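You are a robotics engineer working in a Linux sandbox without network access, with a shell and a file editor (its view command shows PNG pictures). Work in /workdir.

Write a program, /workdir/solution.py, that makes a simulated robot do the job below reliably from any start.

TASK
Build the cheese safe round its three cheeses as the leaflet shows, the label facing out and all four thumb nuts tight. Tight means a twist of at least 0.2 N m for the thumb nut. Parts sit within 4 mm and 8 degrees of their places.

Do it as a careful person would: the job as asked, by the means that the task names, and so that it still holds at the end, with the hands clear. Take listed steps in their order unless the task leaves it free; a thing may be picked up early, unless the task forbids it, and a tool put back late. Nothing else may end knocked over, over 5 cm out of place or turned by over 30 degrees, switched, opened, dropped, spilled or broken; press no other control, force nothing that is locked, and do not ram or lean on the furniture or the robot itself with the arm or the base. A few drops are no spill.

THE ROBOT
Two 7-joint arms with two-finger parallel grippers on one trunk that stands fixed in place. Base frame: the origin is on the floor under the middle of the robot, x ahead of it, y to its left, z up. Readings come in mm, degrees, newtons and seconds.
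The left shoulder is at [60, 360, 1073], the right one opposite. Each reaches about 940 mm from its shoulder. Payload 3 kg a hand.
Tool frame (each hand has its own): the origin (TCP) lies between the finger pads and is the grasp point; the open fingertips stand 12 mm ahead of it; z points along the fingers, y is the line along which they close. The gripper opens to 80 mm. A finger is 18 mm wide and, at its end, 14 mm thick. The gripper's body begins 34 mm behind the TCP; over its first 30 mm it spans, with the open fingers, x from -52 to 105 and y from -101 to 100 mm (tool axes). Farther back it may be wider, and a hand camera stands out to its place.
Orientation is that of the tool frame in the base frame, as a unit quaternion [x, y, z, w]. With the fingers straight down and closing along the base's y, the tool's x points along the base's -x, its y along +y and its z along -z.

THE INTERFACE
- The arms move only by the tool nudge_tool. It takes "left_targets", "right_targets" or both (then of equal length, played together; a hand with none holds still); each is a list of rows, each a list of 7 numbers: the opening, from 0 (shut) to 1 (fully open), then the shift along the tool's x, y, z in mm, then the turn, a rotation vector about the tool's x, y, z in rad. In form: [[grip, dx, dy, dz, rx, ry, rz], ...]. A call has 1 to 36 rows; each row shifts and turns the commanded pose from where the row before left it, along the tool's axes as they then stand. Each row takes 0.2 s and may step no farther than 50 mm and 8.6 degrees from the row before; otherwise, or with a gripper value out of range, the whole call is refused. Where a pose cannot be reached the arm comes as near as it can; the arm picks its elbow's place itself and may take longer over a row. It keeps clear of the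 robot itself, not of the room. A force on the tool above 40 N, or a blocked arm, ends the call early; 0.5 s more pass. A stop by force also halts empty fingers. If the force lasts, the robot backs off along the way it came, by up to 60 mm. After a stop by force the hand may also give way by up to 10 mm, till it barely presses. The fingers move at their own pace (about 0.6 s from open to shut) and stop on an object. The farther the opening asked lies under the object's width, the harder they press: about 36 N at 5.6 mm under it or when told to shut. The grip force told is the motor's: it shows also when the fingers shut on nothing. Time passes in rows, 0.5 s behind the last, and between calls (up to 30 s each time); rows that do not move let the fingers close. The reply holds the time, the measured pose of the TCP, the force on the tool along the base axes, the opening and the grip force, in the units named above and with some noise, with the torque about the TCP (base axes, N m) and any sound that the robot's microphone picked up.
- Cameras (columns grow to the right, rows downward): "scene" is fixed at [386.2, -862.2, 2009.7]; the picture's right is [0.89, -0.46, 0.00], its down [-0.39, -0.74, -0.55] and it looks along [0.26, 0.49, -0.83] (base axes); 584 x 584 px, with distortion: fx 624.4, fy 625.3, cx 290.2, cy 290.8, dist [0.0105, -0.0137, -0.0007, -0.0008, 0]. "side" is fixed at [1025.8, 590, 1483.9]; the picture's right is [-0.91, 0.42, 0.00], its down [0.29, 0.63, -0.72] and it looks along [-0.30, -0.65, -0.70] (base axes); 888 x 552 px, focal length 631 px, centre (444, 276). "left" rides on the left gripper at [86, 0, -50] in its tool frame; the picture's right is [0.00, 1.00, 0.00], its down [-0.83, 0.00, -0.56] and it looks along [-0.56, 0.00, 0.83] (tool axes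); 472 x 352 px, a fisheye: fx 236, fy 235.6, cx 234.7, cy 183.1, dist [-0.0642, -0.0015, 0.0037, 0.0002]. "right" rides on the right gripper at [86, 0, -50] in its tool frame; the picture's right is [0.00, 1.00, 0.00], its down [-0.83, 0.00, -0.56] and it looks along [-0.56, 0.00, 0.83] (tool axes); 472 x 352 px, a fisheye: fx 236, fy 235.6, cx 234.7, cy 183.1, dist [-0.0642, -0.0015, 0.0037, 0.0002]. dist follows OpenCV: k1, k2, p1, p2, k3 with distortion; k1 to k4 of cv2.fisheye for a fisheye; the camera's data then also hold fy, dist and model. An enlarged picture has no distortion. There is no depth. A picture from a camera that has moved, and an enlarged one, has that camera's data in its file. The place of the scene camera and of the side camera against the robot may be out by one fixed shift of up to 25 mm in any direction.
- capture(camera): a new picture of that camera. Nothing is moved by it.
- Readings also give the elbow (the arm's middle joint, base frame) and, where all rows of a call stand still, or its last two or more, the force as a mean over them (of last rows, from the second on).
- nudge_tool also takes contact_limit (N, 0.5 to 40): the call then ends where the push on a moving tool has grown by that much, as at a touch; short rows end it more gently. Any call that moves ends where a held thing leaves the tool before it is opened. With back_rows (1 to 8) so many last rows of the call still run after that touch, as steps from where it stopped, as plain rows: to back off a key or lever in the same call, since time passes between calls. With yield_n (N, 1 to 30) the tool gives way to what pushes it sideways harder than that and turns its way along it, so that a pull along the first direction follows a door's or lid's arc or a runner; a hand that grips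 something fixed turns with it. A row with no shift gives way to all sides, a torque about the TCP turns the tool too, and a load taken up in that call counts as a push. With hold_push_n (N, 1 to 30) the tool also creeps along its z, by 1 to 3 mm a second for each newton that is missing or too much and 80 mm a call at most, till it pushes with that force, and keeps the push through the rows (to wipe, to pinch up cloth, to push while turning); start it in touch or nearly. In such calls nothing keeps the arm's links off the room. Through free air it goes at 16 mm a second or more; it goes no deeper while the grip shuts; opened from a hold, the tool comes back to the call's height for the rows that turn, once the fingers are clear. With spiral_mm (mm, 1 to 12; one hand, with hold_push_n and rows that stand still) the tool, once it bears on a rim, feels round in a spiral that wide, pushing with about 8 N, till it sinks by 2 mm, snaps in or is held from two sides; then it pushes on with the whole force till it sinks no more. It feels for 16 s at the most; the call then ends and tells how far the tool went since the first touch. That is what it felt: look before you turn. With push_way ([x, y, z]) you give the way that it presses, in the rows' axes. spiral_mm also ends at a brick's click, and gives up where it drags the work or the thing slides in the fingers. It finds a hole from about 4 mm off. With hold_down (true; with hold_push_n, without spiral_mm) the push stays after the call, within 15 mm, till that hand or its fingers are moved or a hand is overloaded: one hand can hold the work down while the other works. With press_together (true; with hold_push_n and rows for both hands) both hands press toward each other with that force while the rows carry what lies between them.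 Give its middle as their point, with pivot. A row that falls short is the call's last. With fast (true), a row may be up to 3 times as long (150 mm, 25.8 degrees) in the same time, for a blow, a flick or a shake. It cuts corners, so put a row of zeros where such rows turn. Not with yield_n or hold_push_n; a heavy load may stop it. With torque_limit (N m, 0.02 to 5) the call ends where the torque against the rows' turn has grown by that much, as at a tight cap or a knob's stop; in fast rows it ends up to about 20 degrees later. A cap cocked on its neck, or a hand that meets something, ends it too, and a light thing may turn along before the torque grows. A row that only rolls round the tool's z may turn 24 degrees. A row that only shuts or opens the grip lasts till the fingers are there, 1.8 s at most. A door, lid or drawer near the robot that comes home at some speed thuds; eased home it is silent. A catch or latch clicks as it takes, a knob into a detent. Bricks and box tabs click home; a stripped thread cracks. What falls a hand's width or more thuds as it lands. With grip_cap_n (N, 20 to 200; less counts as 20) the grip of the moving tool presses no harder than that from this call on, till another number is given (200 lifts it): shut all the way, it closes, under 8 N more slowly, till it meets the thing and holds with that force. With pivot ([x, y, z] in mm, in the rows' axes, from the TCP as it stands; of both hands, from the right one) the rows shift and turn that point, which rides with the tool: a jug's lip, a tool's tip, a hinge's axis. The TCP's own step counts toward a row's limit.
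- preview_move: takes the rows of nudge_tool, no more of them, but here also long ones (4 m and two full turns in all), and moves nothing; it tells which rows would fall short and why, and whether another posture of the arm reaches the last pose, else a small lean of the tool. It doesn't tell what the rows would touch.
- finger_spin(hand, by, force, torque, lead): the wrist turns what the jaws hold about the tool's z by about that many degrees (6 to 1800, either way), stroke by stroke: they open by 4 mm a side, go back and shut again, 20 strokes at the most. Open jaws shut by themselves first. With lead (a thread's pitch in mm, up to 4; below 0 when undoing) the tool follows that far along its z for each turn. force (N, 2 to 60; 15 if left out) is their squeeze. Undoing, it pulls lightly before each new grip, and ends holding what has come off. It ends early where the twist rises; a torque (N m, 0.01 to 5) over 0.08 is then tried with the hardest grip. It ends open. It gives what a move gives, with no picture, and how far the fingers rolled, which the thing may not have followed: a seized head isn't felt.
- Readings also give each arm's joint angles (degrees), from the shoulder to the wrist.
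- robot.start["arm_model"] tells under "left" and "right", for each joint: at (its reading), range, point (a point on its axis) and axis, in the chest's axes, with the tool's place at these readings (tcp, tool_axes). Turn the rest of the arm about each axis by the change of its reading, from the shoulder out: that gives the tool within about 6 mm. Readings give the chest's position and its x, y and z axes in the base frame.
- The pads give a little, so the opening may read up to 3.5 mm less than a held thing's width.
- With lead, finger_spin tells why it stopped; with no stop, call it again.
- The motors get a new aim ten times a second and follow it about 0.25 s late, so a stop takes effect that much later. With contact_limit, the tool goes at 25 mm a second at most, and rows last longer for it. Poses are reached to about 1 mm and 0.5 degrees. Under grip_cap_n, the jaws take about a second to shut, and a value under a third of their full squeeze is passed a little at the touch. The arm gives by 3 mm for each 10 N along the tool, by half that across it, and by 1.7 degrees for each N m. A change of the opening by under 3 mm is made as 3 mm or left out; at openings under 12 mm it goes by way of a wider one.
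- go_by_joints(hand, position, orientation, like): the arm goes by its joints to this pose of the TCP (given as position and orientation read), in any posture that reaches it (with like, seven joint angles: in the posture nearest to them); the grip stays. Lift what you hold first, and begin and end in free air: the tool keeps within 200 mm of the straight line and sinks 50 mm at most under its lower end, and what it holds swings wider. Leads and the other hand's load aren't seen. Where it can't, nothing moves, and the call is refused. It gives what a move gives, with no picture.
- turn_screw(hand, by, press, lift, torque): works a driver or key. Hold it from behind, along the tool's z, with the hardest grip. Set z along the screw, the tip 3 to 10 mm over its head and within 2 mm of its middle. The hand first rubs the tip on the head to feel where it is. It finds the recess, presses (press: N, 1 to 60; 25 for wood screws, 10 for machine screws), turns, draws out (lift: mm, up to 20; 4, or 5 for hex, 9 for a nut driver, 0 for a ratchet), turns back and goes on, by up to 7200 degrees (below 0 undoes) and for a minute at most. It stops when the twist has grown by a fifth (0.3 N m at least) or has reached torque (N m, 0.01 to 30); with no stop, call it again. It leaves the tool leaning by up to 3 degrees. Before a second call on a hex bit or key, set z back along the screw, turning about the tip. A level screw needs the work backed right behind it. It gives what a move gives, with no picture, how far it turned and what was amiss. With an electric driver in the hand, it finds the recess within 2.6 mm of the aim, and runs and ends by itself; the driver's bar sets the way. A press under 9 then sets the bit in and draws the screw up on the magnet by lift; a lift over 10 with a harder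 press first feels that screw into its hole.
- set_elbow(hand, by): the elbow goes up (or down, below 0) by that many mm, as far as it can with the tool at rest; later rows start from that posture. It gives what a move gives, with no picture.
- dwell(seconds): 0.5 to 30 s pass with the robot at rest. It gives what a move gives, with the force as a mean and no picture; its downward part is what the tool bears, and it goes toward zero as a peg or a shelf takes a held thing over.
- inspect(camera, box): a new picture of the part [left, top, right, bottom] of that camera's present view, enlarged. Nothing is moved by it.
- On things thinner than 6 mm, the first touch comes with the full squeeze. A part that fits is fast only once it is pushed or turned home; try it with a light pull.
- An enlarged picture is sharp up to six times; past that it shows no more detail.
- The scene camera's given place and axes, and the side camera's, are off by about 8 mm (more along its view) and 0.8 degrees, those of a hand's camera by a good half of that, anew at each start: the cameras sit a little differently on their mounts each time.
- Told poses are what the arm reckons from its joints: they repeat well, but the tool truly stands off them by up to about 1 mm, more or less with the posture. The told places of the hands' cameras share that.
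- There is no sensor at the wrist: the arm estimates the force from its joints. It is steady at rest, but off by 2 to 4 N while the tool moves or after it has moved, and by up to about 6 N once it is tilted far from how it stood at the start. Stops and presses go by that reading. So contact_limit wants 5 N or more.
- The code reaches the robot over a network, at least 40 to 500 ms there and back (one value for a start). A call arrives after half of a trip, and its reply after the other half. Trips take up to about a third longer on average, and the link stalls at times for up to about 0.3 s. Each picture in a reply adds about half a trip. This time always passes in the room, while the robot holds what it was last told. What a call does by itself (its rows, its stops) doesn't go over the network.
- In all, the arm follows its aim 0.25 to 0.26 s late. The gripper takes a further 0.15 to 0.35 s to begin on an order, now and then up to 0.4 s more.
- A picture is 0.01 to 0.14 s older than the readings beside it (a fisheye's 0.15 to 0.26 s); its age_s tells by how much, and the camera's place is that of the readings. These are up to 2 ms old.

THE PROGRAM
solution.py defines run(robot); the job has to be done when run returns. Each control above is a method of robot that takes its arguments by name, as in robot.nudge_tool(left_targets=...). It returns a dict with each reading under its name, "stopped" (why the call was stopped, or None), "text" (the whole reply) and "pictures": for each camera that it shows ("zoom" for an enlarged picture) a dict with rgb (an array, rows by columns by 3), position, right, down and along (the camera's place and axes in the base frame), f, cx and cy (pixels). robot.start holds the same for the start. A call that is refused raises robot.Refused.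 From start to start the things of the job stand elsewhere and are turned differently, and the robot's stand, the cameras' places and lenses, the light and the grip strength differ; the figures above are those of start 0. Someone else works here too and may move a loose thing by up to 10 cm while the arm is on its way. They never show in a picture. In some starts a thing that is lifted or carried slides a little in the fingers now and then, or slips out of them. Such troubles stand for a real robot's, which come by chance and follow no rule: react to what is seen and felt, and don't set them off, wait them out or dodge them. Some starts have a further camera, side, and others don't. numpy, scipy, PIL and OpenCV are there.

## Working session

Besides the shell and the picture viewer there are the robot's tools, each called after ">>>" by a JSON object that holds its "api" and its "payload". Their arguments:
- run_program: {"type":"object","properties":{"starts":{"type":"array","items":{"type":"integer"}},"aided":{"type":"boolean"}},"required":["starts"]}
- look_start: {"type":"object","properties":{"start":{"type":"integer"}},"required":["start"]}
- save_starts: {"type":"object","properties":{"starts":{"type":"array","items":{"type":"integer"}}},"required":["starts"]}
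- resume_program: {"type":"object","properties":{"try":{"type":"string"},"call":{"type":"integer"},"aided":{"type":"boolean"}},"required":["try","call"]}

Start 0 reads:
clock: 0.0
left_position: [557.1, 257.1, 1030.8]
left_orientation: [-0.001, 1.0, 0.0, 0.0]
left_contact_force: [0.0, 0.0, 0.0]
left_moment: [0.0, 0.0, 0.0]
left_gripper_width: 80.0
left_grip_force: 0.1
left_joint angles: [4.7, -4.2, 6.9, 129.7, 0.6, 54.4, 11.3]
left_elbow: [118.0, 345.0, 1393.9]
right_position: [473.2, -211.8, 1050.1]
right_orientation: [0.0, 1.0, 0.0, 0.0]
right_contact_force: [0.0, 0.0, 0.0]
right_moment: [0.0, 0.0, 0.0]
right_gripper_width: 80.0
right_grip_force: 0.0
right_joint angles: [11.3, -17.5, 8.1, 140.7, 2.9, 56.7, 17.4]
right_elbow: [41.0, -352.0, 1399.0]
chest position: [-0.1, 0.0, 1072.9]
chest axes: [[1.0, 0.0, 0.0], [0.0, 1.0, 0.0], [0.0, 0.0, 1.0]]
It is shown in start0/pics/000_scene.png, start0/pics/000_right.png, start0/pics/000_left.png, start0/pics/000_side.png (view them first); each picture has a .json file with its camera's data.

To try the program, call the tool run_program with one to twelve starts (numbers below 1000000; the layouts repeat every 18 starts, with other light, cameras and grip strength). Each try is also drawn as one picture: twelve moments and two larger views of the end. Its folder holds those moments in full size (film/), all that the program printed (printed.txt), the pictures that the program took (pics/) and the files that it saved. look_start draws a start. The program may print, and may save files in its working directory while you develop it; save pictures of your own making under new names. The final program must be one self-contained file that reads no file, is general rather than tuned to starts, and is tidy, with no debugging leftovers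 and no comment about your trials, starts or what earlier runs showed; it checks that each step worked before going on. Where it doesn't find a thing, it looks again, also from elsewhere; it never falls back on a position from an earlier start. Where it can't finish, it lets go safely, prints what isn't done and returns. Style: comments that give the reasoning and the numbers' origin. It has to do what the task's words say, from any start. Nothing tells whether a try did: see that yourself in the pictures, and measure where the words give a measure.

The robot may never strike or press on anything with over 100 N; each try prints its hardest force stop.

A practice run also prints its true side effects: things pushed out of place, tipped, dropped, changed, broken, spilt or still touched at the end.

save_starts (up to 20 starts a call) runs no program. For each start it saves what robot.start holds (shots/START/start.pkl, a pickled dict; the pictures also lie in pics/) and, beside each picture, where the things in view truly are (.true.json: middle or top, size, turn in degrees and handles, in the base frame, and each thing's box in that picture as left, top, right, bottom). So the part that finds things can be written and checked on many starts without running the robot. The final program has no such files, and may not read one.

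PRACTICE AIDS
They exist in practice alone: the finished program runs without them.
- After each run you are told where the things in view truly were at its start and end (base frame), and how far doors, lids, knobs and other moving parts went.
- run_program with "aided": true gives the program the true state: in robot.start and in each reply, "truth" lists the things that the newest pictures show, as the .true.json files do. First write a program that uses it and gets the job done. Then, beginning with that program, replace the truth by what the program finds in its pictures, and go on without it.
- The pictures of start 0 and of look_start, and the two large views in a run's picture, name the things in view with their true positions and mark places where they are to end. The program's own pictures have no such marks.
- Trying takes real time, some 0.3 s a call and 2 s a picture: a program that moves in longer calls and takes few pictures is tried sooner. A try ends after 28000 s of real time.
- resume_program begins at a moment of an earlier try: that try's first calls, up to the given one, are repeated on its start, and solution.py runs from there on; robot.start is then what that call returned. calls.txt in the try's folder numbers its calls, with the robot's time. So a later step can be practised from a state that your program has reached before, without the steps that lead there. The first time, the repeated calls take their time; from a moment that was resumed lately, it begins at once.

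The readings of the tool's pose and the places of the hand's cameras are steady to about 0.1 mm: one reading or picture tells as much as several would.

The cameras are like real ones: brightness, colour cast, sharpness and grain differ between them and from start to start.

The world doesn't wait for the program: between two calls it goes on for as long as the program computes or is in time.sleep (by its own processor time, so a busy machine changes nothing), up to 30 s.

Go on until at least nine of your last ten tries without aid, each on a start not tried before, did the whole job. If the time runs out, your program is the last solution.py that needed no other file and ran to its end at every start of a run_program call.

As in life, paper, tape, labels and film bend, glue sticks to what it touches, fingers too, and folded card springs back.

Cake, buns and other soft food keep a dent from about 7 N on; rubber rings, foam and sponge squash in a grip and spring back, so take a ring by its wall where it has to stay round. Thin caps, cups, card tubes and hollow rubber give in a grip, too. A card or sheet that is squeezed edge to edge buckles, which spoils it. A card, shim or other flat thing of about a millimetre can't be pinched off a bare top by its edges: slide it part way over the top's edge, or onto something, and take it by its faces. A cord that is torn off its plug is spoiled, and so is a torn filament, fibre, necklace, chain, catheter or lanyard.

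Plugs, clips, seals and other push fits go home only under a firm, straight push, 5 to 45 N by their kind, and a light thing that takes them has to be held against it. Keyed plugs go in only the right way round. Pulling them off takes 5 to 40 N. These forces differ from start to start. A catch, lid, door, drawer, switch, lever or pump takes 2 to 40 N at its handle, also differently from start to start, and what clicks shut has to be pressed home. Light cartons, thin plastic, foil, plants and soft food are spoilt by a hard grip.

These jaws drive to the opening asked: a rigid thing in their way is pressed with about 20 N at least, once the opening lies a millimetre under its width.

```bash
cd /workdir; ls -laR . | head -60; cat start0/pics/*.json; nproc; free -g
```

```text
.:
total 16
drwxr-xr-x  4 agent agent 4096 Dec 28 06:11 .
drwxr-xr-x 22 root  root  4096 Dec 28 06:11 ..
drwxr-xr-x  2 agent agent 4096 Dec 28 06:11 pics
drwxr-xr-x  3 agent agent 4096 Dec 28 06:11 start0

./pics:
total 8
drwxr-xr-x 2 agent agent 4096 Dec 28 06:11 .
drwxr-xr-x 4 agent agent 4096 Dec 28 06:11 ..

./start0:
total 12
drwxr-xr-x 3 agent agent 4096 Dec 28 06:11 .
drwxr-xr-x 4 agent agent 4096 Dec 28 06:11 ..
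drwxr-xr-x 2 agent agent 4096 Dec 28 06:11 pics

./start0/pics:
total 1916
drwxr-xr-x 2 agent agent   4096 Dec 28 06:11 .
drwxr-xr-x 3 agent agent   4096 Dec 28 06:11 ..
-rw-r--r-- 1 agent agent    270 Jan  1  1970 000_left.json
-rw-r--r-- 1 agent agent 278938 Jan  1  1970 000_left.png
-rw-r--r-- 1 agent agent    271 Jan  1  1970 000_right.json
-rw-r--r-- 1 agent agent 251621 Jan  1  1970 000_right.png
-rw-r--r-- 1 agent agent    275 Jan  1  1970 000_scene.json
-rw-r--r-- 1 agent agent 526137 Jan  1  1970 000_scene.png
-rw-r--r-- 1 agent agent    196 Jan  1  1970 000_side.json
-rw-r--r-- 1 agent agent 872264 Jan  1  1970 000_side.png
{"position": [471.3, 257.2, 1081.3], "right": [-0.0035, 1.0, 0.0013], "down": [0.8258, 0.0021, 0.5639], "along": [0.5639, 0.0031, -0.8258], "f": 236.0, "cx": 234.7, "cy": 183.1, "fy": 235.6, "dist": [-0.0642, -0.0015, 0.0037, 0.0002], "model": "fisheye", "age_s": 0.213}{"position": [386.5, -211.9, 1099.5], "right": [-0.0022, 1.0, 0.0017], "down": [0.8252, 0.0009, 0.5648], "along": [0.5648, 0.0027, -0.8252], "f": 236.0, "cx": 234.7, "cy": 183.1, "fy": 235.6, "dist": [-0.0642, -0.0015, 0.0037, 0.0002], "model": "fisheye", "age_s": 0.176}{"position": [386.2, -862.2, 2009.7], "right": [0.8861, -0.4635, 0.0], "down": [-0.386, -0.738, -0.5535], "along": [0.2565, 0.4905, -0.8328], "f": 624.4, "cx": 290.2, "cy": 290.8, "fy": 625.3, "dist": [0.0105, -0.0137, -0.0007, -0.0008, 0], "model": "radial", "age_s": 0.107}{"position": [1025.8, 590.0, 1483.9], "right": [-0.9085, 0.4179, 0.0], "down": [0.2916, 0.634, -0.7162], "along": [-0.2993, -0.6507, -0.6979], "f": 631.3, "cx": 444.0, "cy": 276.0, "age_s": 0.077}2
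               total        used        free      shared  buff/cache   available
Mem:               3           0           3           0           0           3
Swap:              0           0           0
```

View /workdir/start0/pics/000_scene.png

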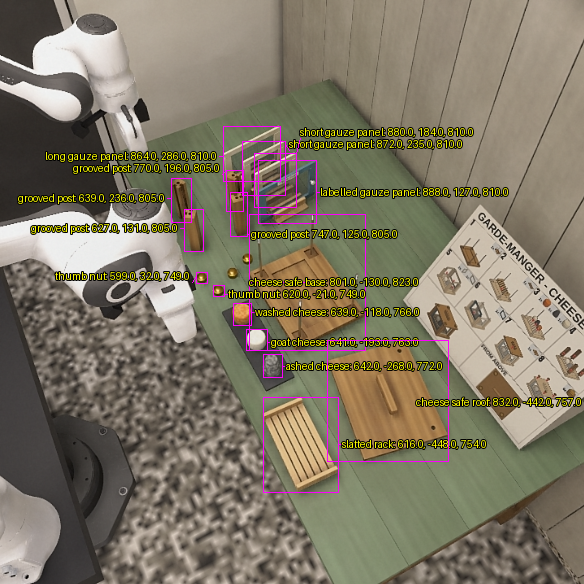

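View /workdir/start0/pics/000_side.png

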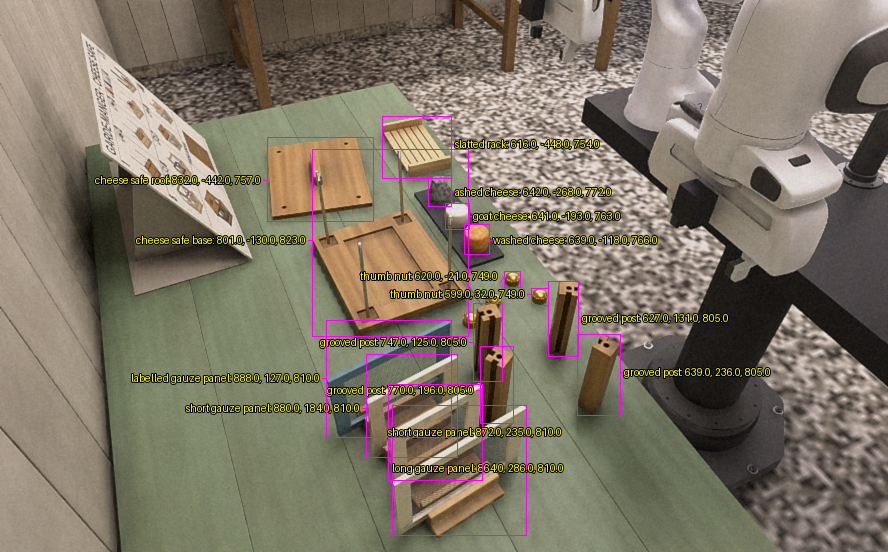

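View /workdir/start0/pics/000_left.png

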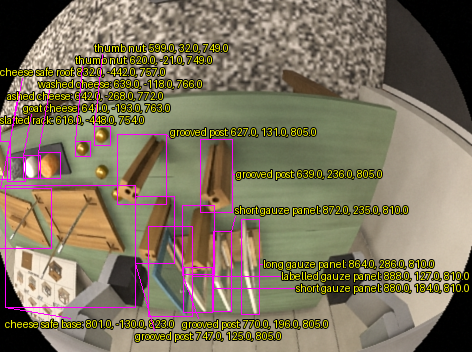

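View /workdir/start0/pics/000_right.png

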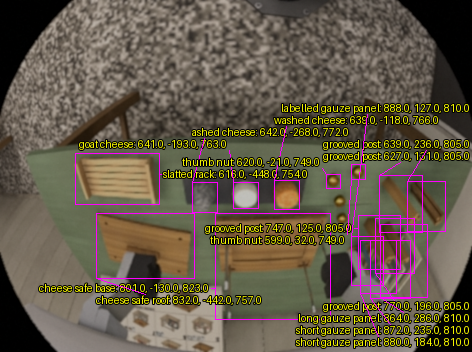

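>>> {"api": "save_starts", "payload": {"starts": [0,1,2,3,4,5,6,7,8,9,10,11,12,13,14,15,16,17]}}

```text
shots/0: start.pkl, pics/000_scene.true.json, pics/000_right.true.json, pics/000_left.true.json, pics/000_side.true.json
shots/1: start.pkl, pics/000_scene.true.json, pics/000_right.true.json, pics/000_left.true.json, pics/000_side.true.json
shots/2: start.pkl, pics/000_scene.true.json, pics/000_right.true.json, pics/000_left.true.json, pics/000_side.true.json
shots/3: start.pkl, pics/000_scene.true.json, pics/000_right.true.json, pics/000_left.true.json, pics/000_side.true.json
shots/4: start.pkl, pics/000_scene.true.json, pics/000_right.true.json, pics/000_left.true.json, pics/000_side.true.json
shots/5: start.pkl, pics/000_scene.true.json, pics/000_right.true.json, pics/000_left.true.json, pics/000_side.true.json
shots/6: start.pkl, pics/000_scene.true.json, pics/000_right.true.json, pics/000_left.true.json, pics/000_side.true.json
shots/7: start.pkl, pics/000_scene.true.json, pics/000_right.true.json, pics/000_left.true.json, pics/000_side.true.json
shots/8: start.pkl, pics/000_scene.true.json, pics/000_right.true.json, pics/000_left.true.json, pics/000_side.true.json
shots/9: start.pkl, pics/000_scene.true.json, pics/000_right.true.json, pics/000_left.true.json, pics/000_side.true.json
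shots/10: start.pkl, pics/000_scene.true.json, pics/000_right.true.json, pics/000_left.true.json, pics/000_side.true.json
shots/11: start.pkl, pics/000_scene.true.json, pics/000_right.true.json, pics/000_left.true.json, pics/000_side.true.json
shots/12: start.pkl, pics/000_scene.true.json, pics/000_right.true.json, pics/000_left.true.json, pics/000_side.true.json
shots/13: start.pkl, pics/000_scene.true.json, pics/000_right.true.json, pics/000_left.true.json, pics/000_side.true.json
shots/14: start.pkl, pics/000_scene.true.json, pics/000_right.true.json, pics/000_left.true.json, pics/000_side.true.json
shots/15: start.pkl, pics/000_scene.true.json, pics/000_right.true.json, pics/000_left.true.json, pics/000_side.true.json
shots/16: start.pkl, pics/000_scene.true.json, pics/000_right.true.json, pics/000_left.true.json, pics/000_side.true.json
shots/17: start.pkl, pics/000_scene.true.json, pics/000_right.true.json, pics/000_left.true.json, pics/000_side.true.json
```

```bash
cd /workdir; cat > solution.py <<'EOF'
import numpy as np, pickle
from PIL import Image
def run(robot):
    s = robot.start
    print({k:(v if k not in ('pictures',) else list(v)) for k,v in s.items()})
    print([m for m in dir(robot) if not m.startswith('_')])
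    def ins(cam, box, name):
        r = robot.inspect(camera=cam, box=box)
        p = r['pictures']['zoom']
        Image.fromarray(p['rgb']).save(name+'.png')
        print(name, {k:(v if k!='rgb' else v.shape) for k,v in p.items()})
        print(r['text'])
    ins('scene',[400,200,584,450],'leaf_all')
    ins('scene',[440,200,540,300],'leaf_a')
    ins('scene',[400,260,500,360],'leaf_b')
    ins('scene',[484,250,584,350],'leaf_c')
    ins('scene',[484,340,584,440],'leaf_d')
    ins('scene',[440,320,540,420],'leaf_e')
    ins('side',[300,140,480,340],'base_side')
    ins('side',[320,300,540,540],'panels_side')
    ins('side',[450,260,640,430],'posts_side')
    ins('scene',[240,210,380,350],'base_scene')
    ins('scene',[210,120,330,240],'panels_scene')
    ins('scene',[250,330,460,500],'roof_scene')
EOF
```

```text
(no output)
```

>>> {"api": "run_program", "payload": {"starts": [0], "aided": true}}

```text
start 0: the program ran to its end; ended at 4 s after 12 calls; force stops 0; side effects: none; picture: runs/002_start0/film.png
truly, at the start (base frame, mm): cheese safe base middle [801.0, -130.0, 823.0], turned -88.0 degrees; grooved post middle [770.0, 196.0, 805.0], turned -58.0 degrees; grooved post middle [627.0, 131.0, 805.0], turned 57.0 degrees; grooved post middle [747.0, 125.0, 805.0], turned -6.0 degrees; grooved post middle [639.0, 236.0, 805.0], turned -154.0 degrees; slatted rack middle [616.0, -448.0, 754.0], turned -92.0 degrees; goat cheese middle [641.0, -193.0, 763.0], turned -89.0 degrees; ashed cheese middle [642.0, -268.0, 772.0], turned -89.0 degrees; washed cheese middle [639.0, -118.0, 766.0], turned -89.0 degrees; long gauze panel middle [864.0, 286.0, 810.0], turned 9.0 degrees; short gauze panel middle [872.0, 235.0,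 810.0], turned 9.0 degrees; short gauze panel middle [880.0, 184.0, 810.0], turned 9.0 degrees; labelled gauze panel middle [888.0, 127.0, 810.0], turned 9.0 degrees; cheese safe roof middle [832.0, -442.0, 757.0], turned -101.0 degrees; thumb nut middle [620.0, -21.0, 749.0], turned -112.0 degrees; thumb nut middle [599.0, 32.0, 749.0], turned -76.0 degrees
truly, at the end (base frame, mm): cheese safe base middle [801.0, -130.0, 823.0], turned -88.0 degrees; grooved post middle [770.0, 196.0, 805.0], turned -58.0 degrees; grooved post middle [627.0, 131.0, 805.0], turned 57.0 degrees; grooved post middle [747.0, 125.0, 805.0], turned -6.0 degrees; grooved post middle [639.0, 236.0, 805.0], turned -154.0 degrees; slatted rack middle [616.0, -448.0, 754.0], turned -92.0 degrees; goat cheese middle [641.0, -193.0, 763.0], turned -89.0 degrees; ashed cheese middle [642.0, -268.0, 772.0], turned -89.0 degrees; washed cheese middle [639.0, -118.0, 766.0], turned -89.0 degrees; long gauze panel middle [864.0, 286.0, 810.0], turned 9.0 degrees; short gauze panel middle [872.0, 235.0, 810.0], turned 9.0 degrees; short gauze panel middle [880.0, 184.0, 810.0], turned 9.0 degrees; labelled gauze panel middle [888.0, 127.0, 810.0], turned 9.0 degrees; cheese safe roof middle [832.0, -442.0, 757.0], turned -101.0 degrees; thumb nut middle [620.0, -21.0, 749.0], turned -112.0 degrees; thumb nut middle [599.0, 32.0, 749.0], turned -76.0 degrees
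position': array([ 386.2, -862.2, 2009.7]), 'right': array([ 0.8861, -0.4635,  0.    ]), 'down': array([-0.386 , -0.738 , -0.5535]), 'along': array([ 0.2565,  0.4905, -0.8328]), 'f': 3647.6, 'cx': -1132.1, 'cy': -286.9, 'age_s': 0.098, 'rgb': (584, 584, 3)}
5.84 times; it has an f, cx and cy of its own
leaf_e {'position': array([ 386.2, -862.2, 2009.7]), 'right': array([ 0.8861, -0.4635,  0.    ]), 'down': array([-0.386 , -0.738 , -0.5535]), 'along': array([ 0.2565,  0.4905, -0.8328]), 'f': 3647.6, 'cx': -875.1, 'cy': -170.2, 'age_s': 0.076, 'rgb': (584, 584, 3)}
5.84 times; it has an f, cx and cy of its own
base_side {'position': array([1025.8,  590. , 1483.9]), 'right': array([-0.9085,  0.4179,  0.    ]), 'down': array([ 0.2916,  0.634 , -0.7162]), 'along': array([-0.2993, -0.6507, -0.6979]), 'f': 1742.4, 'cx': 593.0, 'cy': 375.4, 'age_s': 0.08, 'rgb': (552, 888, 3)}
2.76 times; it has an f, cx and cy of its own
panels_side {'position': array([1025.8,  590. , 1483.9]), 'right': array([-0.9085,  0.4179,  0.    ]), 'down': array([ 0.2916,  0.634 , -0.7162]), 'along': array([-0.2993, -0.6507, -0.6979]), 'f': 1452.0, 'cx': 476.2, 'cy': -55.2, 'age_s': 0.101, 'rgb': (552, 888, 3)}
2.30 times; it has an f, cx and cy of its own
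posts_side {'position': array([1025.8,  590. , 1483.9]), 'right': array([-0.9085,  0.4179,  0.    ]), 'down': array([ 0.2916,  0.634 , -0.7162]), 'along': array([-0.2993, -0.6507, -0.6979]), 'f': 2049.9, 'cx': 116.0, 'cy': 52.0, 'age_s': 0.096, 'rgb': (552, 888, 3)}
3.25 times; it has an f, cx and cy of its own
base_scene {'position': array([ 386.2, -862.2, 2009.7]), 'right': array([ 0.8861, -0.4635,  0.    ]), 'down': array([-0.386 , -0.738 , -0.5535]), 'along': array([ 0.2565,  0.4905, -0.8328]), 'f': 2605.1, 'cx': 209.1, 'cy': 336.7, 'age_s': 0.101, 'rgb': (584, 584, 3)}
4.17 times; it has an f, cx and cy of its own
panels_scene {'position': array([ 386.2, -862.2, 2009.7]), 'right': array([ 0.8861, -0.4635,  0.    ]), 'down': array([-0.386 , -0.738 , -0.5535]), 'along': array([ 0.2565,  0.4905, -0.8328]), 'f': 3040.5, 'cx': 390.3, 'cy': 830.1, 'age_s': 0.089, 'rgb': (584, 584, 3)}
4.87 times; it has an f, cx and cy of its own
roof_scene {'position': array([ 386.2, -862.2, 2009.7]), 'right': array([ 0.8861, -0.4635,  0.    ]), 'down': array([-0.386 , -0.738 , -0.5535]), 'along': array([ 0.2565,  0.4905, -0.8328]), 'f': 1736.4, 'cx': 111.6, 'cy': -52.9, 'age_s': 0.087, 'rgb': (584, 584, 3)}
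2.78 times; it has an f, cx and cy of its own
```

```bash
cd /workdir; ls -R runs | head -60; head -c 7000 runs/002_start0/printed.txt; cat shots/0/pics/000_scene.true.json; cat runs/002_start0/calls.txt
```

```text
runs:
002_start0

runs/002_start0:
base_scene.png
base_side.png
calls.txt
film
film.png
leaf_a.png
leaf_all.png
leaf_b.png
leaf_c.png
leaf_d.png
leaf_e.png
panels_scene.png
panels_side.png
pics
posts_side.png
printed.txt
roof_scene.png
solution.py

runs/002_start0/film:
00_0s.png
01_0s.png
02_0s.png
03_0s.png
04_0s.png
05_0s.png
06_4s.png
07_4s.png
08_4s.png
09_4s.png
10_4s.png
11_4s.png

runs/002_start0/pics:
000_left.json
000_left.png
000_right.json
000_right.png
000_scene.json
000_scene.png
000_side.json
000_side.png
001_zoom.json
001_zoom.png
002_zoom.json
002_zoom.png
003_zoom.json
003_zoom.png
004_zoom.json
004_zoom.png
005_zoom.json
005_zoom.png
006_zoom.json
006_zoom.png
007_zoom.json
007_zoom.png
{'stopped': None, 'text': 'clock: 0.0\nleft_position: [557.1, 257.1, 1030.8]\nleft_orientation: [-0.001, 1.0, 0.0, 0.0]\nleft_contact_force: [0.0, 0.0, 0.0]\nleft_moment: [0.0, 0.0, 0.0]\nleft_gripper_width: 80.0\nleft_grip_force: 0.1\nleft_joint angles: [4.7, -4.2, 6.9, 129.7, 0.6, 54.4, 11.3]\nleft_elbow: [118.0, 345.0, 1393.9]\nright_position: [473.2, -211.8, 1050.1]\nright_orientation: [0.0, 1.0, 0.0, 0.0]\nright_contact_force: [0.0, 0.0, 0.0]\nright_moment: [0.0, 0.0, 0.0]\nright_gripper_width: 80.0\nright_grip_force: 0.0\nright_joint angles: [11.3, -17.5, 8.1, 140.7, 2.9, 56.7, 17.4]\nright_elbow: [41.0, -352.0, 1399.0]\nchest position: [-0.1, 0.0, 1072.9]\nchest axes: [[1.0, 0.0, 0.0], [0.0, 1.0, 0.0], [0.0, 0.0, 1.0]]', 'clock': 0.0, 'left_position': [557.1, 257.1, 1030.8], 'left_orientation': [-0.001, 1.0, 0.0, 0.0], 'left_contact_force': [0.0, 0.0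, 0.0], 'left_moment': [0.0, 0.0, 0.0], 'left_gripper_width': 80.0, 'left_grip_force': 0.1, 'left_joint angles': [4.7, -4.2, 6.9, 129.7, 0.6, 54.4, 11.3], 'left_elbow': [118.0, 345.0, 1393.9], 'right_position': [473.2, -211.8, 1050.1], 'right_orientation': [0.0, 1.0, 0.0, 0.0], 'right_contact_force': [0.0, 0.0, 0.0], 'right_moment': [0.0, 0.0, 0.0], 'right_gripper_width': 80.0, 'right_grip_force': 0.0, 'right_joint angles': [11.3, -17.5, 8.1, 140.7, 2.9, 56.7, 17.4], 'right_elbow': [41.0, -352.0, 1399.0], 'chest position': [-0.1, 0.0, 1072.9], 'chest axes': [[1.0, 0.0, 0.0], [0.0, 1.0, 0.0], [0.0, 0.0, 1.0]], 'truth': [{'name': 'cheese safe base', 'centre': [801.0, -130.0, 823.0], 'size': [236.0, 186.0, 166.0], 'yaw': -88.0, 'tilt': 0, 'foot_top_z': [740.0, 906.0]}, {'name': 'grooved post', 'centre': [770.0, 196.0, 805.0], 'size': [26.0, 26.0, 130.0], 'yaw': -58.0, 'tilt': 0, 'foot_top_z': [740.0, 870.0]}, {'name': 'grooved post', 'centre': [627.0, 131.0, 805.0], 'size': [26.0, 26.0, 130.0], 'yaw': 57.0, 'tilt': 0, 'foot_top_z': [740.0, 870.0]}, {'name': 'grooved post', 'centre': [747.0, 125.0, 805.0], 'size': [26.0, 26.0, 130.0], 'yaw': -6.0, 'tilt': 0, 'foot_top_z': [740.0, 870.0]}, {'name': 'grooved post', 'centre': [639.0, 236.0, 805.0], 'size': [26.0, 26.0, 130.0], 'yaw': -154.0, 'tilt': 0, 'foot_top_z': [740.0, 870.0]}, {'name': 'slatted rack', 'centre': [616.0, -448.0, 754.0], 'size': [172.0, 90.0, 28.0], 'yaw': -92.0, 'tilt': 0, 'foot_top_z': [740.0, 768.0]}, {'name': 'goat cheese', 'centre': [641.0, -193.0, 763.0], 'size': [45.0, 45.0, 31.0], 'yaw': -89.0, 'tilt': 0, 'foot_top_z': [748.0, 779.0]}, {'name': 'ashed cheese', 'centre': [642.0, -268.0, 772.0], 'size': [44.0, 44.0, 48.0], 'yaw': -89.0, 'tilt': 0, 'foot_top_z': [748.0, 796.0]}, {'name': 'washed cheese',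 'centre': [639.0, -118.0, 766.0], 'size': [44.0, 44.0, 36.0], 'yaw': -89.0, 'tilt': 0, 'foot_top_z': [748.0, 784.0]}, {'name': 'long gauze panel', 'centre': [864.0, 286.0, 810.0], 'size': [174.0, 6.0, 123.0], 'yaw': 9.0, 'tilt': 0, 'foot_top_z': [748.0, 871.0]}, {'name': 'short gauze panel', 'centre': [872.0, 235.0, 810.0], 'size': [124.0, 6.0, 123.0], 'yaw': 9.0, 'tilt': 0, 'foot_top_z': [748.0, 871.0]}, {'name': 'short gauze panel', 'centre': [880.0, 184.0, 810.0], 'size': [124.0, 6.0, 123.0], 'yaw': 9.0, 'tilt': 0, 'foot_top_z': [748.0, 871.0]}, {'name': 'labelled gauze panel', 'centre': [888.0, 127.0, 810.0], 'size': [174.0, 17.0, 123.0], 'yaw': 9.0, 'tilt': 0, 'foot_top_z': [748.0, 871.0]}, {'name': 'cheese safe roof', 'centre': [832.0, -442.0, 757.0], 'size': [236.0, 186.0, 34.0], 'yaw': -101.0, 'tilt': 0, 'foot_top_z': [740.0, 774.0]}, {'name': 'thumb nut', 'centre': [620.0, -21.0, 749.0], 'size': [25.0, 25.0, 18.0], 'yaw': -112.0, 'tilt': 0, 'foot_top_z': [740.0, 758.0]}, {'name': 'thumb nut', 'centre': [599.0, 32.0, 749.0], 'size': [25.0, 25.0, 18.0], 'yaw': -76.0, 'tilt': 0, 'foot_top_z': [740.0, 758.0]}], 'pictures': ['scene', 'right', 'left', 'side'], 'arm_model': {'left': {'at': [4.69, -4.2, 6.93, 129.73, 0.63, 54.44, 11.33], 'range': [[-164.0, 164.0], [-99.0, 99.0], [-164.0, 164.0], [6.0, 174.0], [-164.0, 164.0], [-33.0, 179.0], [-209.0, 119.0]], 'point': [[60.0, 360.0, 0.0], [60.0, 360.0, 0.0], [36.9, 361.9, 315.2], [117.5, 345.3, 321.1], [470.8, 274.1, 164.9], [470.8, 274.1, 164.9], [557.1, 257.0, 57.9]], 'axis': [[0.0, 0.0, -1.0], [0.0818, 0.9966, 0.0], [0.073, -0.006, -0.9973], [0.2012, 0.9795, 0.0088], [-0.7979, 0.1586, 0.5815], [0.1949, 0.9808, -0.0001], [0.0, 0.0002, 1.0]], 'slides': [False, False, False, False, False, False, False], 'tcp': [557.1,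 257.0, -42.1], 'tool_axes': [[-1.0, -0.0017, 0.0], [-0.0017, 1.0, -0.0002], [0.0, -0.0002, -1.0]]}, 'right': {'at': [11.28, -17.52, 8.14, 140.68, 2.92, 56.67, 17.43], 'range': [[-164.0, 164.0], [-99.0, 99.0], [-164.0, 164.0], [6.0, 174.0], [-164.0, 164.0], [-33.0, 179.0], [-209.0, 119.0]], 'point': [[60.0, -360.0, 0.0], [60.0, -360.0, 0.0], [-33.3, -378.6, 301.3], [40.8, -351.9, 325.9], [388.9, -238.1, 184.0], [388.9, -238.1, 184.0], [472.9, -211.7, 77.1]], 'axis': [[0.0, 0.0, 1.0], [-0.1956, 0.9807, 0.0], [-0.2952, -0.0589, 0.9536], [-0.3261, 0.9444, -0.0426], [0.7975, 0.2506, -0.5489], [-0.2998, 0.954, 0.0], [0.0008, 0.0002, -1.0]], 'slides': [False, False, False, False, False, False, False], 'tcp': [473.0, -211.7, -22.9], 'tool_axes': [[-1.0, -0.0003, -0.0008], [-0.0003, 1.0, 0.0002], [0.0008, 0.0002, -1.0]]}}}
['Refused', 'start']
leaf_all {'position': array([ 386.2, -862.2, 2009.7]), 'right': array([ 0.8861, -0.4635,  0.    ]), 'down': array([-0.386 , -0.738 , -0.5535]), 'along': array([ 0.2565,  0.4905, -0.8328]), 'f': 1461.0, 'cx': -107.2, 'cy': 212.0, 'age_s': 0.064, 'rgb': (584, 584, 3)}
2.34 times; it has an f, cx and cy of its own
leaf_a {'position': array([ 386.2, -862.2, 2009.7]), 'right': array([ 0.8861, -0.4635,  0.    ]), 'down': array([-0.386 , -0.738 , -0.5535]), 'along': array([ 0.2565,  0.4905, -0.8328]), 'f': 3650.6, 'cx': -875.9, 'cy': 529.6, 'age_s': 0.052, 'rgb': (584, 584, 3)}
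5.85 times; it has an f, cx and cy of its own
leaf_b {'position': array([ 386.2, -862.2, 2009.7]), 'right': array([ 0.8861, -0.4635,  0.    ]), 'down': array([-0.386 , -0.738 , -0.5535]), 'along': array([ 0.2565,  0.4905, -0.8328]), 'f': 3647.6, 'cx': -641.5, 'cy': 179.8, 'age_s': 0.086, 'rgb': (584, 584, 3)}
5.84 times; it has an f, cx and cy of its own
leaf_c {'position': array([ 386.2, -862.2, 2009.7]), 'right': array([ 0.8861, -0.4635,  0.    ]), 'down': array([-0.386 , -0.738 , -0.5535]), 'along': array([ 0.2565,  0.4905, -0.8328]), 'f': 3650.6, 'cx': -1133.0, 'cy': 237.8, 'age_s': 0.064, 'rgb': (584, 584, 3)}
5.85 times; it has an f, cx and cy of its own
leaf_d {'position': array([ 386.2, -862.2, 2009.7]), 'right': array([ 0.8861, -0.4635,  0.    ]), 'down': array([-0.386 , -0.738 , -0.5535]), 'along': array([ 0.2565,  0.4905, -0.8328]), 'f': 3647.6, 'cx': -1132.1, 'cy': -286.9, 'age_s': 0.098, 'rgb': (584, 584, 3)}
5.84 times; it has an f, cx and cy of its own
leaf_e {'position': array([ 386.2, -862.2, 2009.7]), 'right': array([ 0.8861, -0.4635,  0.    ]), 'down': array([-0.386 ,{"time_s": 0.0, "things": [{"name": "cheese safe base", "centre": [801.0, -130.0, 823.0], "size": [236.0, 186.0, 166.0], "yaw": -88.0, "tilt": 0, "foot_top_z": [740.0, 906.0], "box": [249, 214, 365, 350]}, {"name": "grooved post", "centre": [770.0, 196.0, 805.0], "size": [26.0, 26.0, 130.0], "yaw": -58.0, "tilt": 0, "foot_top_z": [740.0, 870.0], "box": [226, 170, 243, 211]}, {"name": "grooved post", "centre": [627.0, 131.0, 805.0], "size": [26.0, 26.0, 130.0], "yaw": 57.0, "tilt": 0, "foot_top_z": [740.0, 870.0], "box": [184, 209, 203, 251]}, {"name": "grooved post", "centre": [747.0, 125.0, 805.0], "size": [26.0, 26.0, 130.0], "yaw": -6.0, "tilt": 0, "foot_top_z": [740.0, 870.0], "box": [230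, 192, 247, 236]}, {"name": "grooved post", "centre": [639.0, 236.0, 805.0], "size": [26.0, 26.0, 130.0], "yaw": -154.0, "tilt": 0, "foot_top_z": [740.0, 870.0], "box": [171, 178, 191, 222]}, {"name": "slatted rack", "centre": [616.0, -448.0, 754.0], "size": [172.0, 90.0, 28.0], "yaw": -92.0, "tilt": 0, "foot_top_z": [740.0, 768.0], "box": [263, 397, 338, 492]}, {"name": "goat cheese", "centre": [641.0, -193.0, 763.0], "size": [45.0, 45.0, 31.0], "yaw": -89.0, "tilt": 0, "foot_top_z": [748.0, 779.0], "box": [246, 329, 267, 350]}, {"name": "ashed cheese", "centre": [642.0, -268.0, 772.0], "size": [44.0, 44.0, 48.0], "yaw": -89.0, "tilt": 0, "foot_top_z": [748.0, 796.0], "box": [263, 354, 282, 377]}, {"name": "washed cheese", "centre": [639.0, -118.0, 766.0], "size": [44.0, 44.0, 36.0], "yaw": -89.0, "tilt": 0, "foot_top_z": [748.0, 784.0], "box": [233, 303, 251, 325]}, {"name": "long gauze panel", "centre": [864.0, 286.0, 810.0], "size": [174.0, 6.0, 123.0], "yaw": 9.0, "tilt": 0, "foot_top_z": [748.0, 871.0], "box": [223, 126, 280, 181]}, {"name": "short gauze panel", "centre": [872.0, 235.0, 810.0], "size": [124.0, 6.0, 123.0], "yaw": 9.0, "tilt": 0, "foot_top_z": [748.0, 871.0], "box": [242, 141, 285, 195]}, {"name": "short gauze panel", "centre": [880.0, 184.0, 810.0], "size": [124.0, 6.0, 123.0], "yaw": 9.0, "tilt": 0, "foot_top_z": [748.0, 871.0], "box": [254, 153, 296, 207]}, {"name": "labelled gauze panel", "centre": [888.0, 127.0, 810.0], "size": [174.0, 17.0, 123.0], "yaw": 9.0, "tilt": 0, "foot_top_z": [748.0, 871.0], "box": [258, 160, 316, 223]}, {"name": "cheese safe roof", "centre": [832.0, -442.0, 757.0], "size": [236.0, 186.0, 34.0], "yaw": -101.0, "tilt": 0, "foot_top_z": [740.0, 774.0], "box": [327, 340, 448, 461]}, {"name": "thumb nut", "centre": [620.0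, -21.0, 749.0], "size": [25.0, 25.0, 18.0], "yaw": -112.0, "tilt": 0, "foot_top_z": [740.0, 758.0], "box": [213, 285, 224, 296]}, {"name": "thumb nut", "centre": [599.0, 32.0, 749.0], "size": [25.0, 25.0, 18.0], "yaw": -76.0, "tilt": 0, "foot_top_z": [740.0, 758.0], "box": [196, 272, 207, 283]}]}1 0.1 s inspect
2 0.4 s inspect
3 0.7 s inspect
4 1.0 s inspect
5 1.3 s inspect
6 1.6 s inspect
7 1.9 s inspect
8 2.4 s inspect
9 2.8 s inspect
10 3.2 s inspect
11 3.6 s inspect
12 3.9 s inspect
```

View /workdir/runs/002_start0/leaf_all.png

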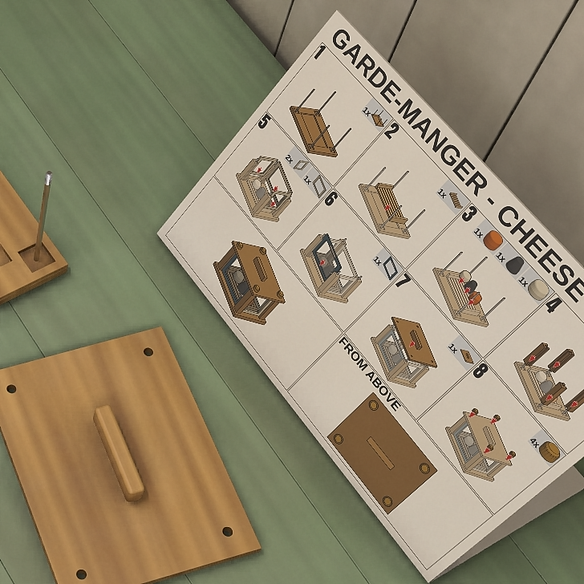

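View /workdir/runs/002_start0/base_side.png

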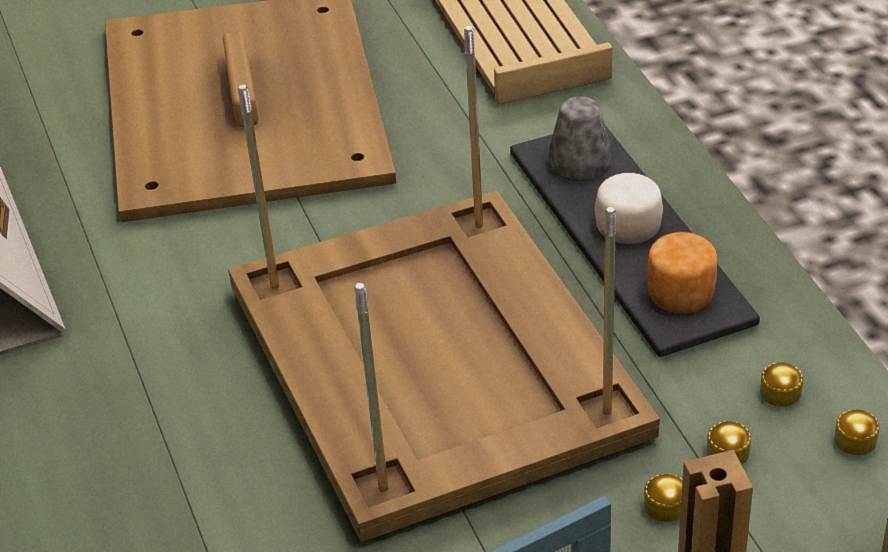

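View /workdir/runs/002_start0/panels_side.png

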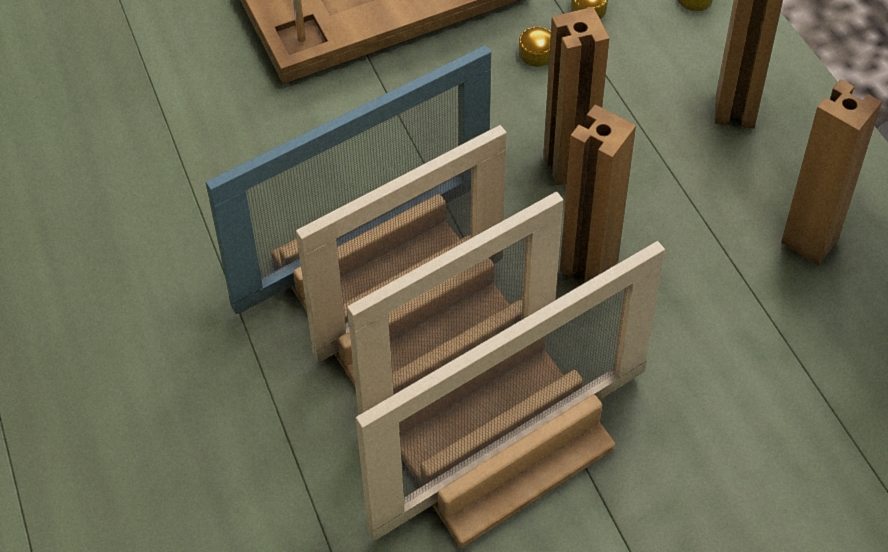

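View /workdir/runs/002_start0/posts_side.png

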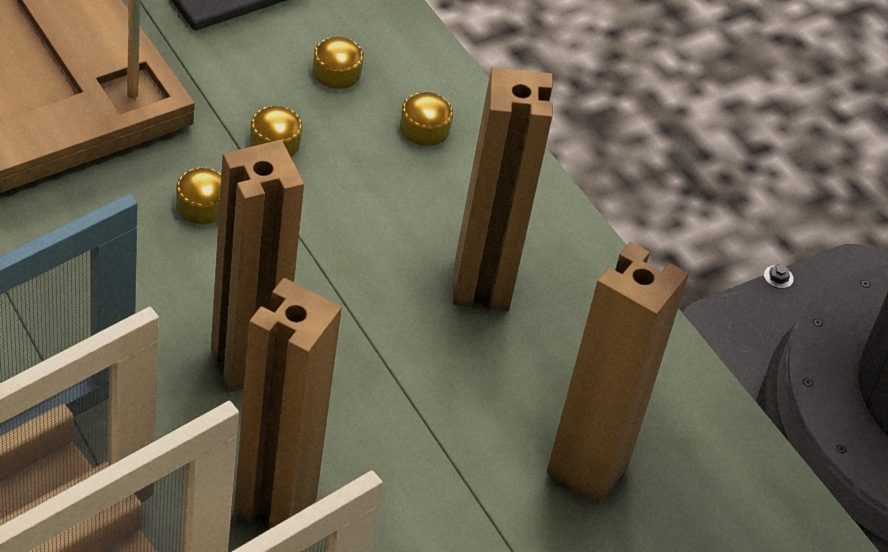

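View /workdir/runs/002_start0/panels_scene.png

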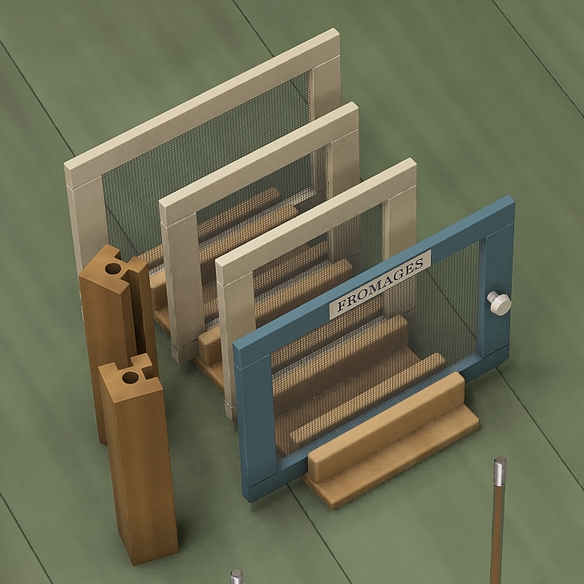

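View /workdir/runs/002_start0/roof_scene.png

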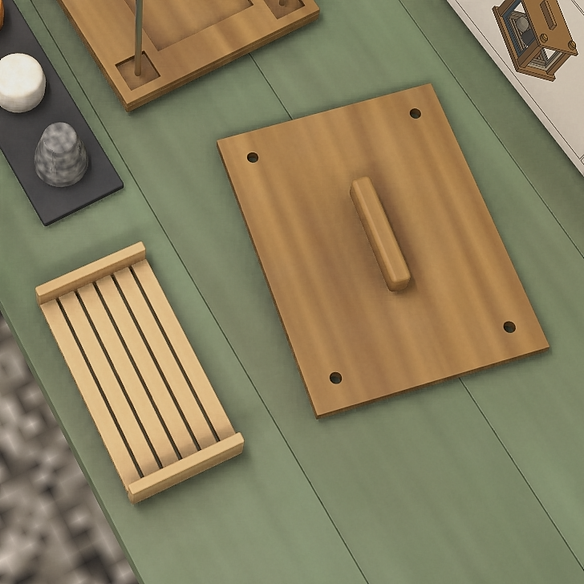

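```bash
cd /workdir; cat > /tmp/m.py <<'EOF'
from PIL import Image
import numpy as np, pickle
ims=[Image.open(f'runs/002_start0/leaf_{c}.png') for c in 'abcde']
W=Image.new('RGB',(584*3,584*2))
for i,im in enumerate(ims): W.paste(im.rotate(40,Image.BICUBIC),((i%3)*584,(i//3)*584))
W.save('/tmp/leaf.png')
for b in range(3):
    W=Image.new('RGB',(584*3,584*2))
    for i in range(6):
        s=pickle.load(open(f'shots/{b*6+i}/start.pkl','rb'))
        W.paste(Image.fromarray(s['pictures']['scene']['rgb']),((i%3)*584,(i//3)*584))
        print(b*6+i, list(s['pictures']), s['left_position'], s['right_position'], s['chest position'], s['pictures']['scene']['position'], s['pictures']['scene']['f'], s['pictures']['left']['f'], s['pictures']['left']['rgb'].shape)
    W.save(f'/tmp/scenes{b}.png')
EOF
python3 /tmp/m.py
```

```text
0 ['scene', 'right', 'left', 'side'] [557.1, 257.1, 1030.8] [473.2, -211.8, 1050.1] [-0.1, 0.0, 1072.9] [ 386.2 -862.2 2009.7] 624.4 236.0 (352, 472, 3)
1 ['scene', 'right', 'left', 'side'] [590.1, 348.7, 1028.1] [560.7, -177.1, 1019.9] [0.1, 0.1, 1073.0] [ 851.   730.2 1922.4] 760.2 236.0 (352, 472, 3)
2 ['scene', 'right', 'left', 'side'] [533.5, 282.7, 1023.6] [641.0, -167.4, 986.6] [-0.1, 0.1, 1073.0] [ 812.8  671.9 1572.7] 637.2 236.0 (352, 472, 3)
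3 ['scene', 'right', 'left', 'side'] [631.5, 225.0, 1064.8] [509.6, -223.6, 1075.9] [0.2, 0.0, 1073.0] [ 564.9 -675.4 1716.6] 501.6 236.0 (352, 472, 3)
4 ['scene', 'right', 'left', 'side'] [531.4, 229.4, 997.7] [507.5, -204.5, 1084.2] [-0.0, 0.1, 1073.1] [ 527.8 -694.3 1685.4] 517.8 236.0 (352, 472, 3)
5 ['scene', 'right', 'left', 'side'] [633.3, 246.3, 1043.8] [638.4, -251.1, 984.4] [0.1, 0.2, 1073.0] [1022.7 -847.7 1528.3] 478.0 236.0 (352, 472, 3)
6 ['scene', 'right', 'left', 'side'] [584.5, 289.2, 1002.9] [593.4, -308.5, 1040.1] [-0.1, 0.1, 1073.1] [   3.9 -989.3 1706. ] 712.2 236.0 (352, 472, 3)
7 ['scene', 'right', 'left', 'side'] [605.6, 224.5, 1054.2] [594.4, -198.9, 1052.9] [-0.1, 0.3, 1072.9] [ -313.1 -1097.   1773.8] 780.3 236.0 (352, 472, 3)
8 ['scene', 'right', 'left', 'side'] [544.5, 247.8, 1077.7] [594.1, -307.0, 1078.0] [0.0, -0.0, 1073.2] [1033.9  593.3 1496.3] 452.5 236.0 (352, 472, 3)
9 ['scene', 'right', 'left', 'side'] [570.6, 168.2, 1001.3] [616.3, -306.8, 1037.4] [-0.2, 0.1, 1072.9] [ 612.2  528.  1588.2] 602.4 236.0 (352, 472, 3)
10 ['scene', 'right', 'left', 'side'] [493.0, 205.0, 1050.3] [551.1, -262.3, 1060.3] [0.0, -0.1, 1072.9] [  177.4 -1422.4  1925.6] 780.3 236.0 (352, 472, 3)
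11 ['scene', 'right', 'left', 'side'] [537.2, 272.6, 1005.1] [580.9, -283.0, 988.1] [0.0, 0.1, 1073.2] [ 905.8  594.3 1502.7] 459.7 236.0 (352, 472, 3)
12 ['scene', 'right', 'left', 'side'] [591.5, 321.3, 1011.1] [533.7, -216.8, 1086.8] [0.1, -0.1, 1073.2] [  835.6 -1066.6  1766.6] 734.5 236.0 (352, 472, 3)
13 ['scene', 'right', 'left', 'side'] [639.6, 257.0, 1029.5] [555.9, -253.9, 1067.4] [-0.0, 0.1, 1073.0] [ 631.1 -905.2 1415. ] 491.9 236.0 (352, 472, 3)
14 ['scene', 'right', 'left', 'side'] [613.0, 223.5, 988.8] [484.6, -168.9, 999.9] [-0.1, 0.0, 1073.1] [  355.7 -1116.5  1649.4] 769.0 236.0 (352, 472, 3)
15 ['scene', 'right', 'left', 'side'] [498.8, 254.5, 1091.9] [557.7, -167.6, 1061.0] [-0.0, -0.1, 1073.2] [ -134.8 -1001.5  1578.6] 700.5 236.0 (352, 472, 3)
16 ['scene', 'right', 'left', 'side'] [559.7, 246.4, 1029.4] [647.5, -244.0, 1082.4] [-0.0, -0.1, 1073.1] [  53.3 -989.9 1770.2] 697.9 236.0 (352, 472, 3)
17 ['scene', 'right', 'left', 'side'] [638.9, 270.3, 1084.4] [530.0, -174.2, 1002.2] [-0.0, 0.0, 1072.9] [ 541.2 -867.9 1528.1] 496.5 236.0 (352, 472, 3)
```

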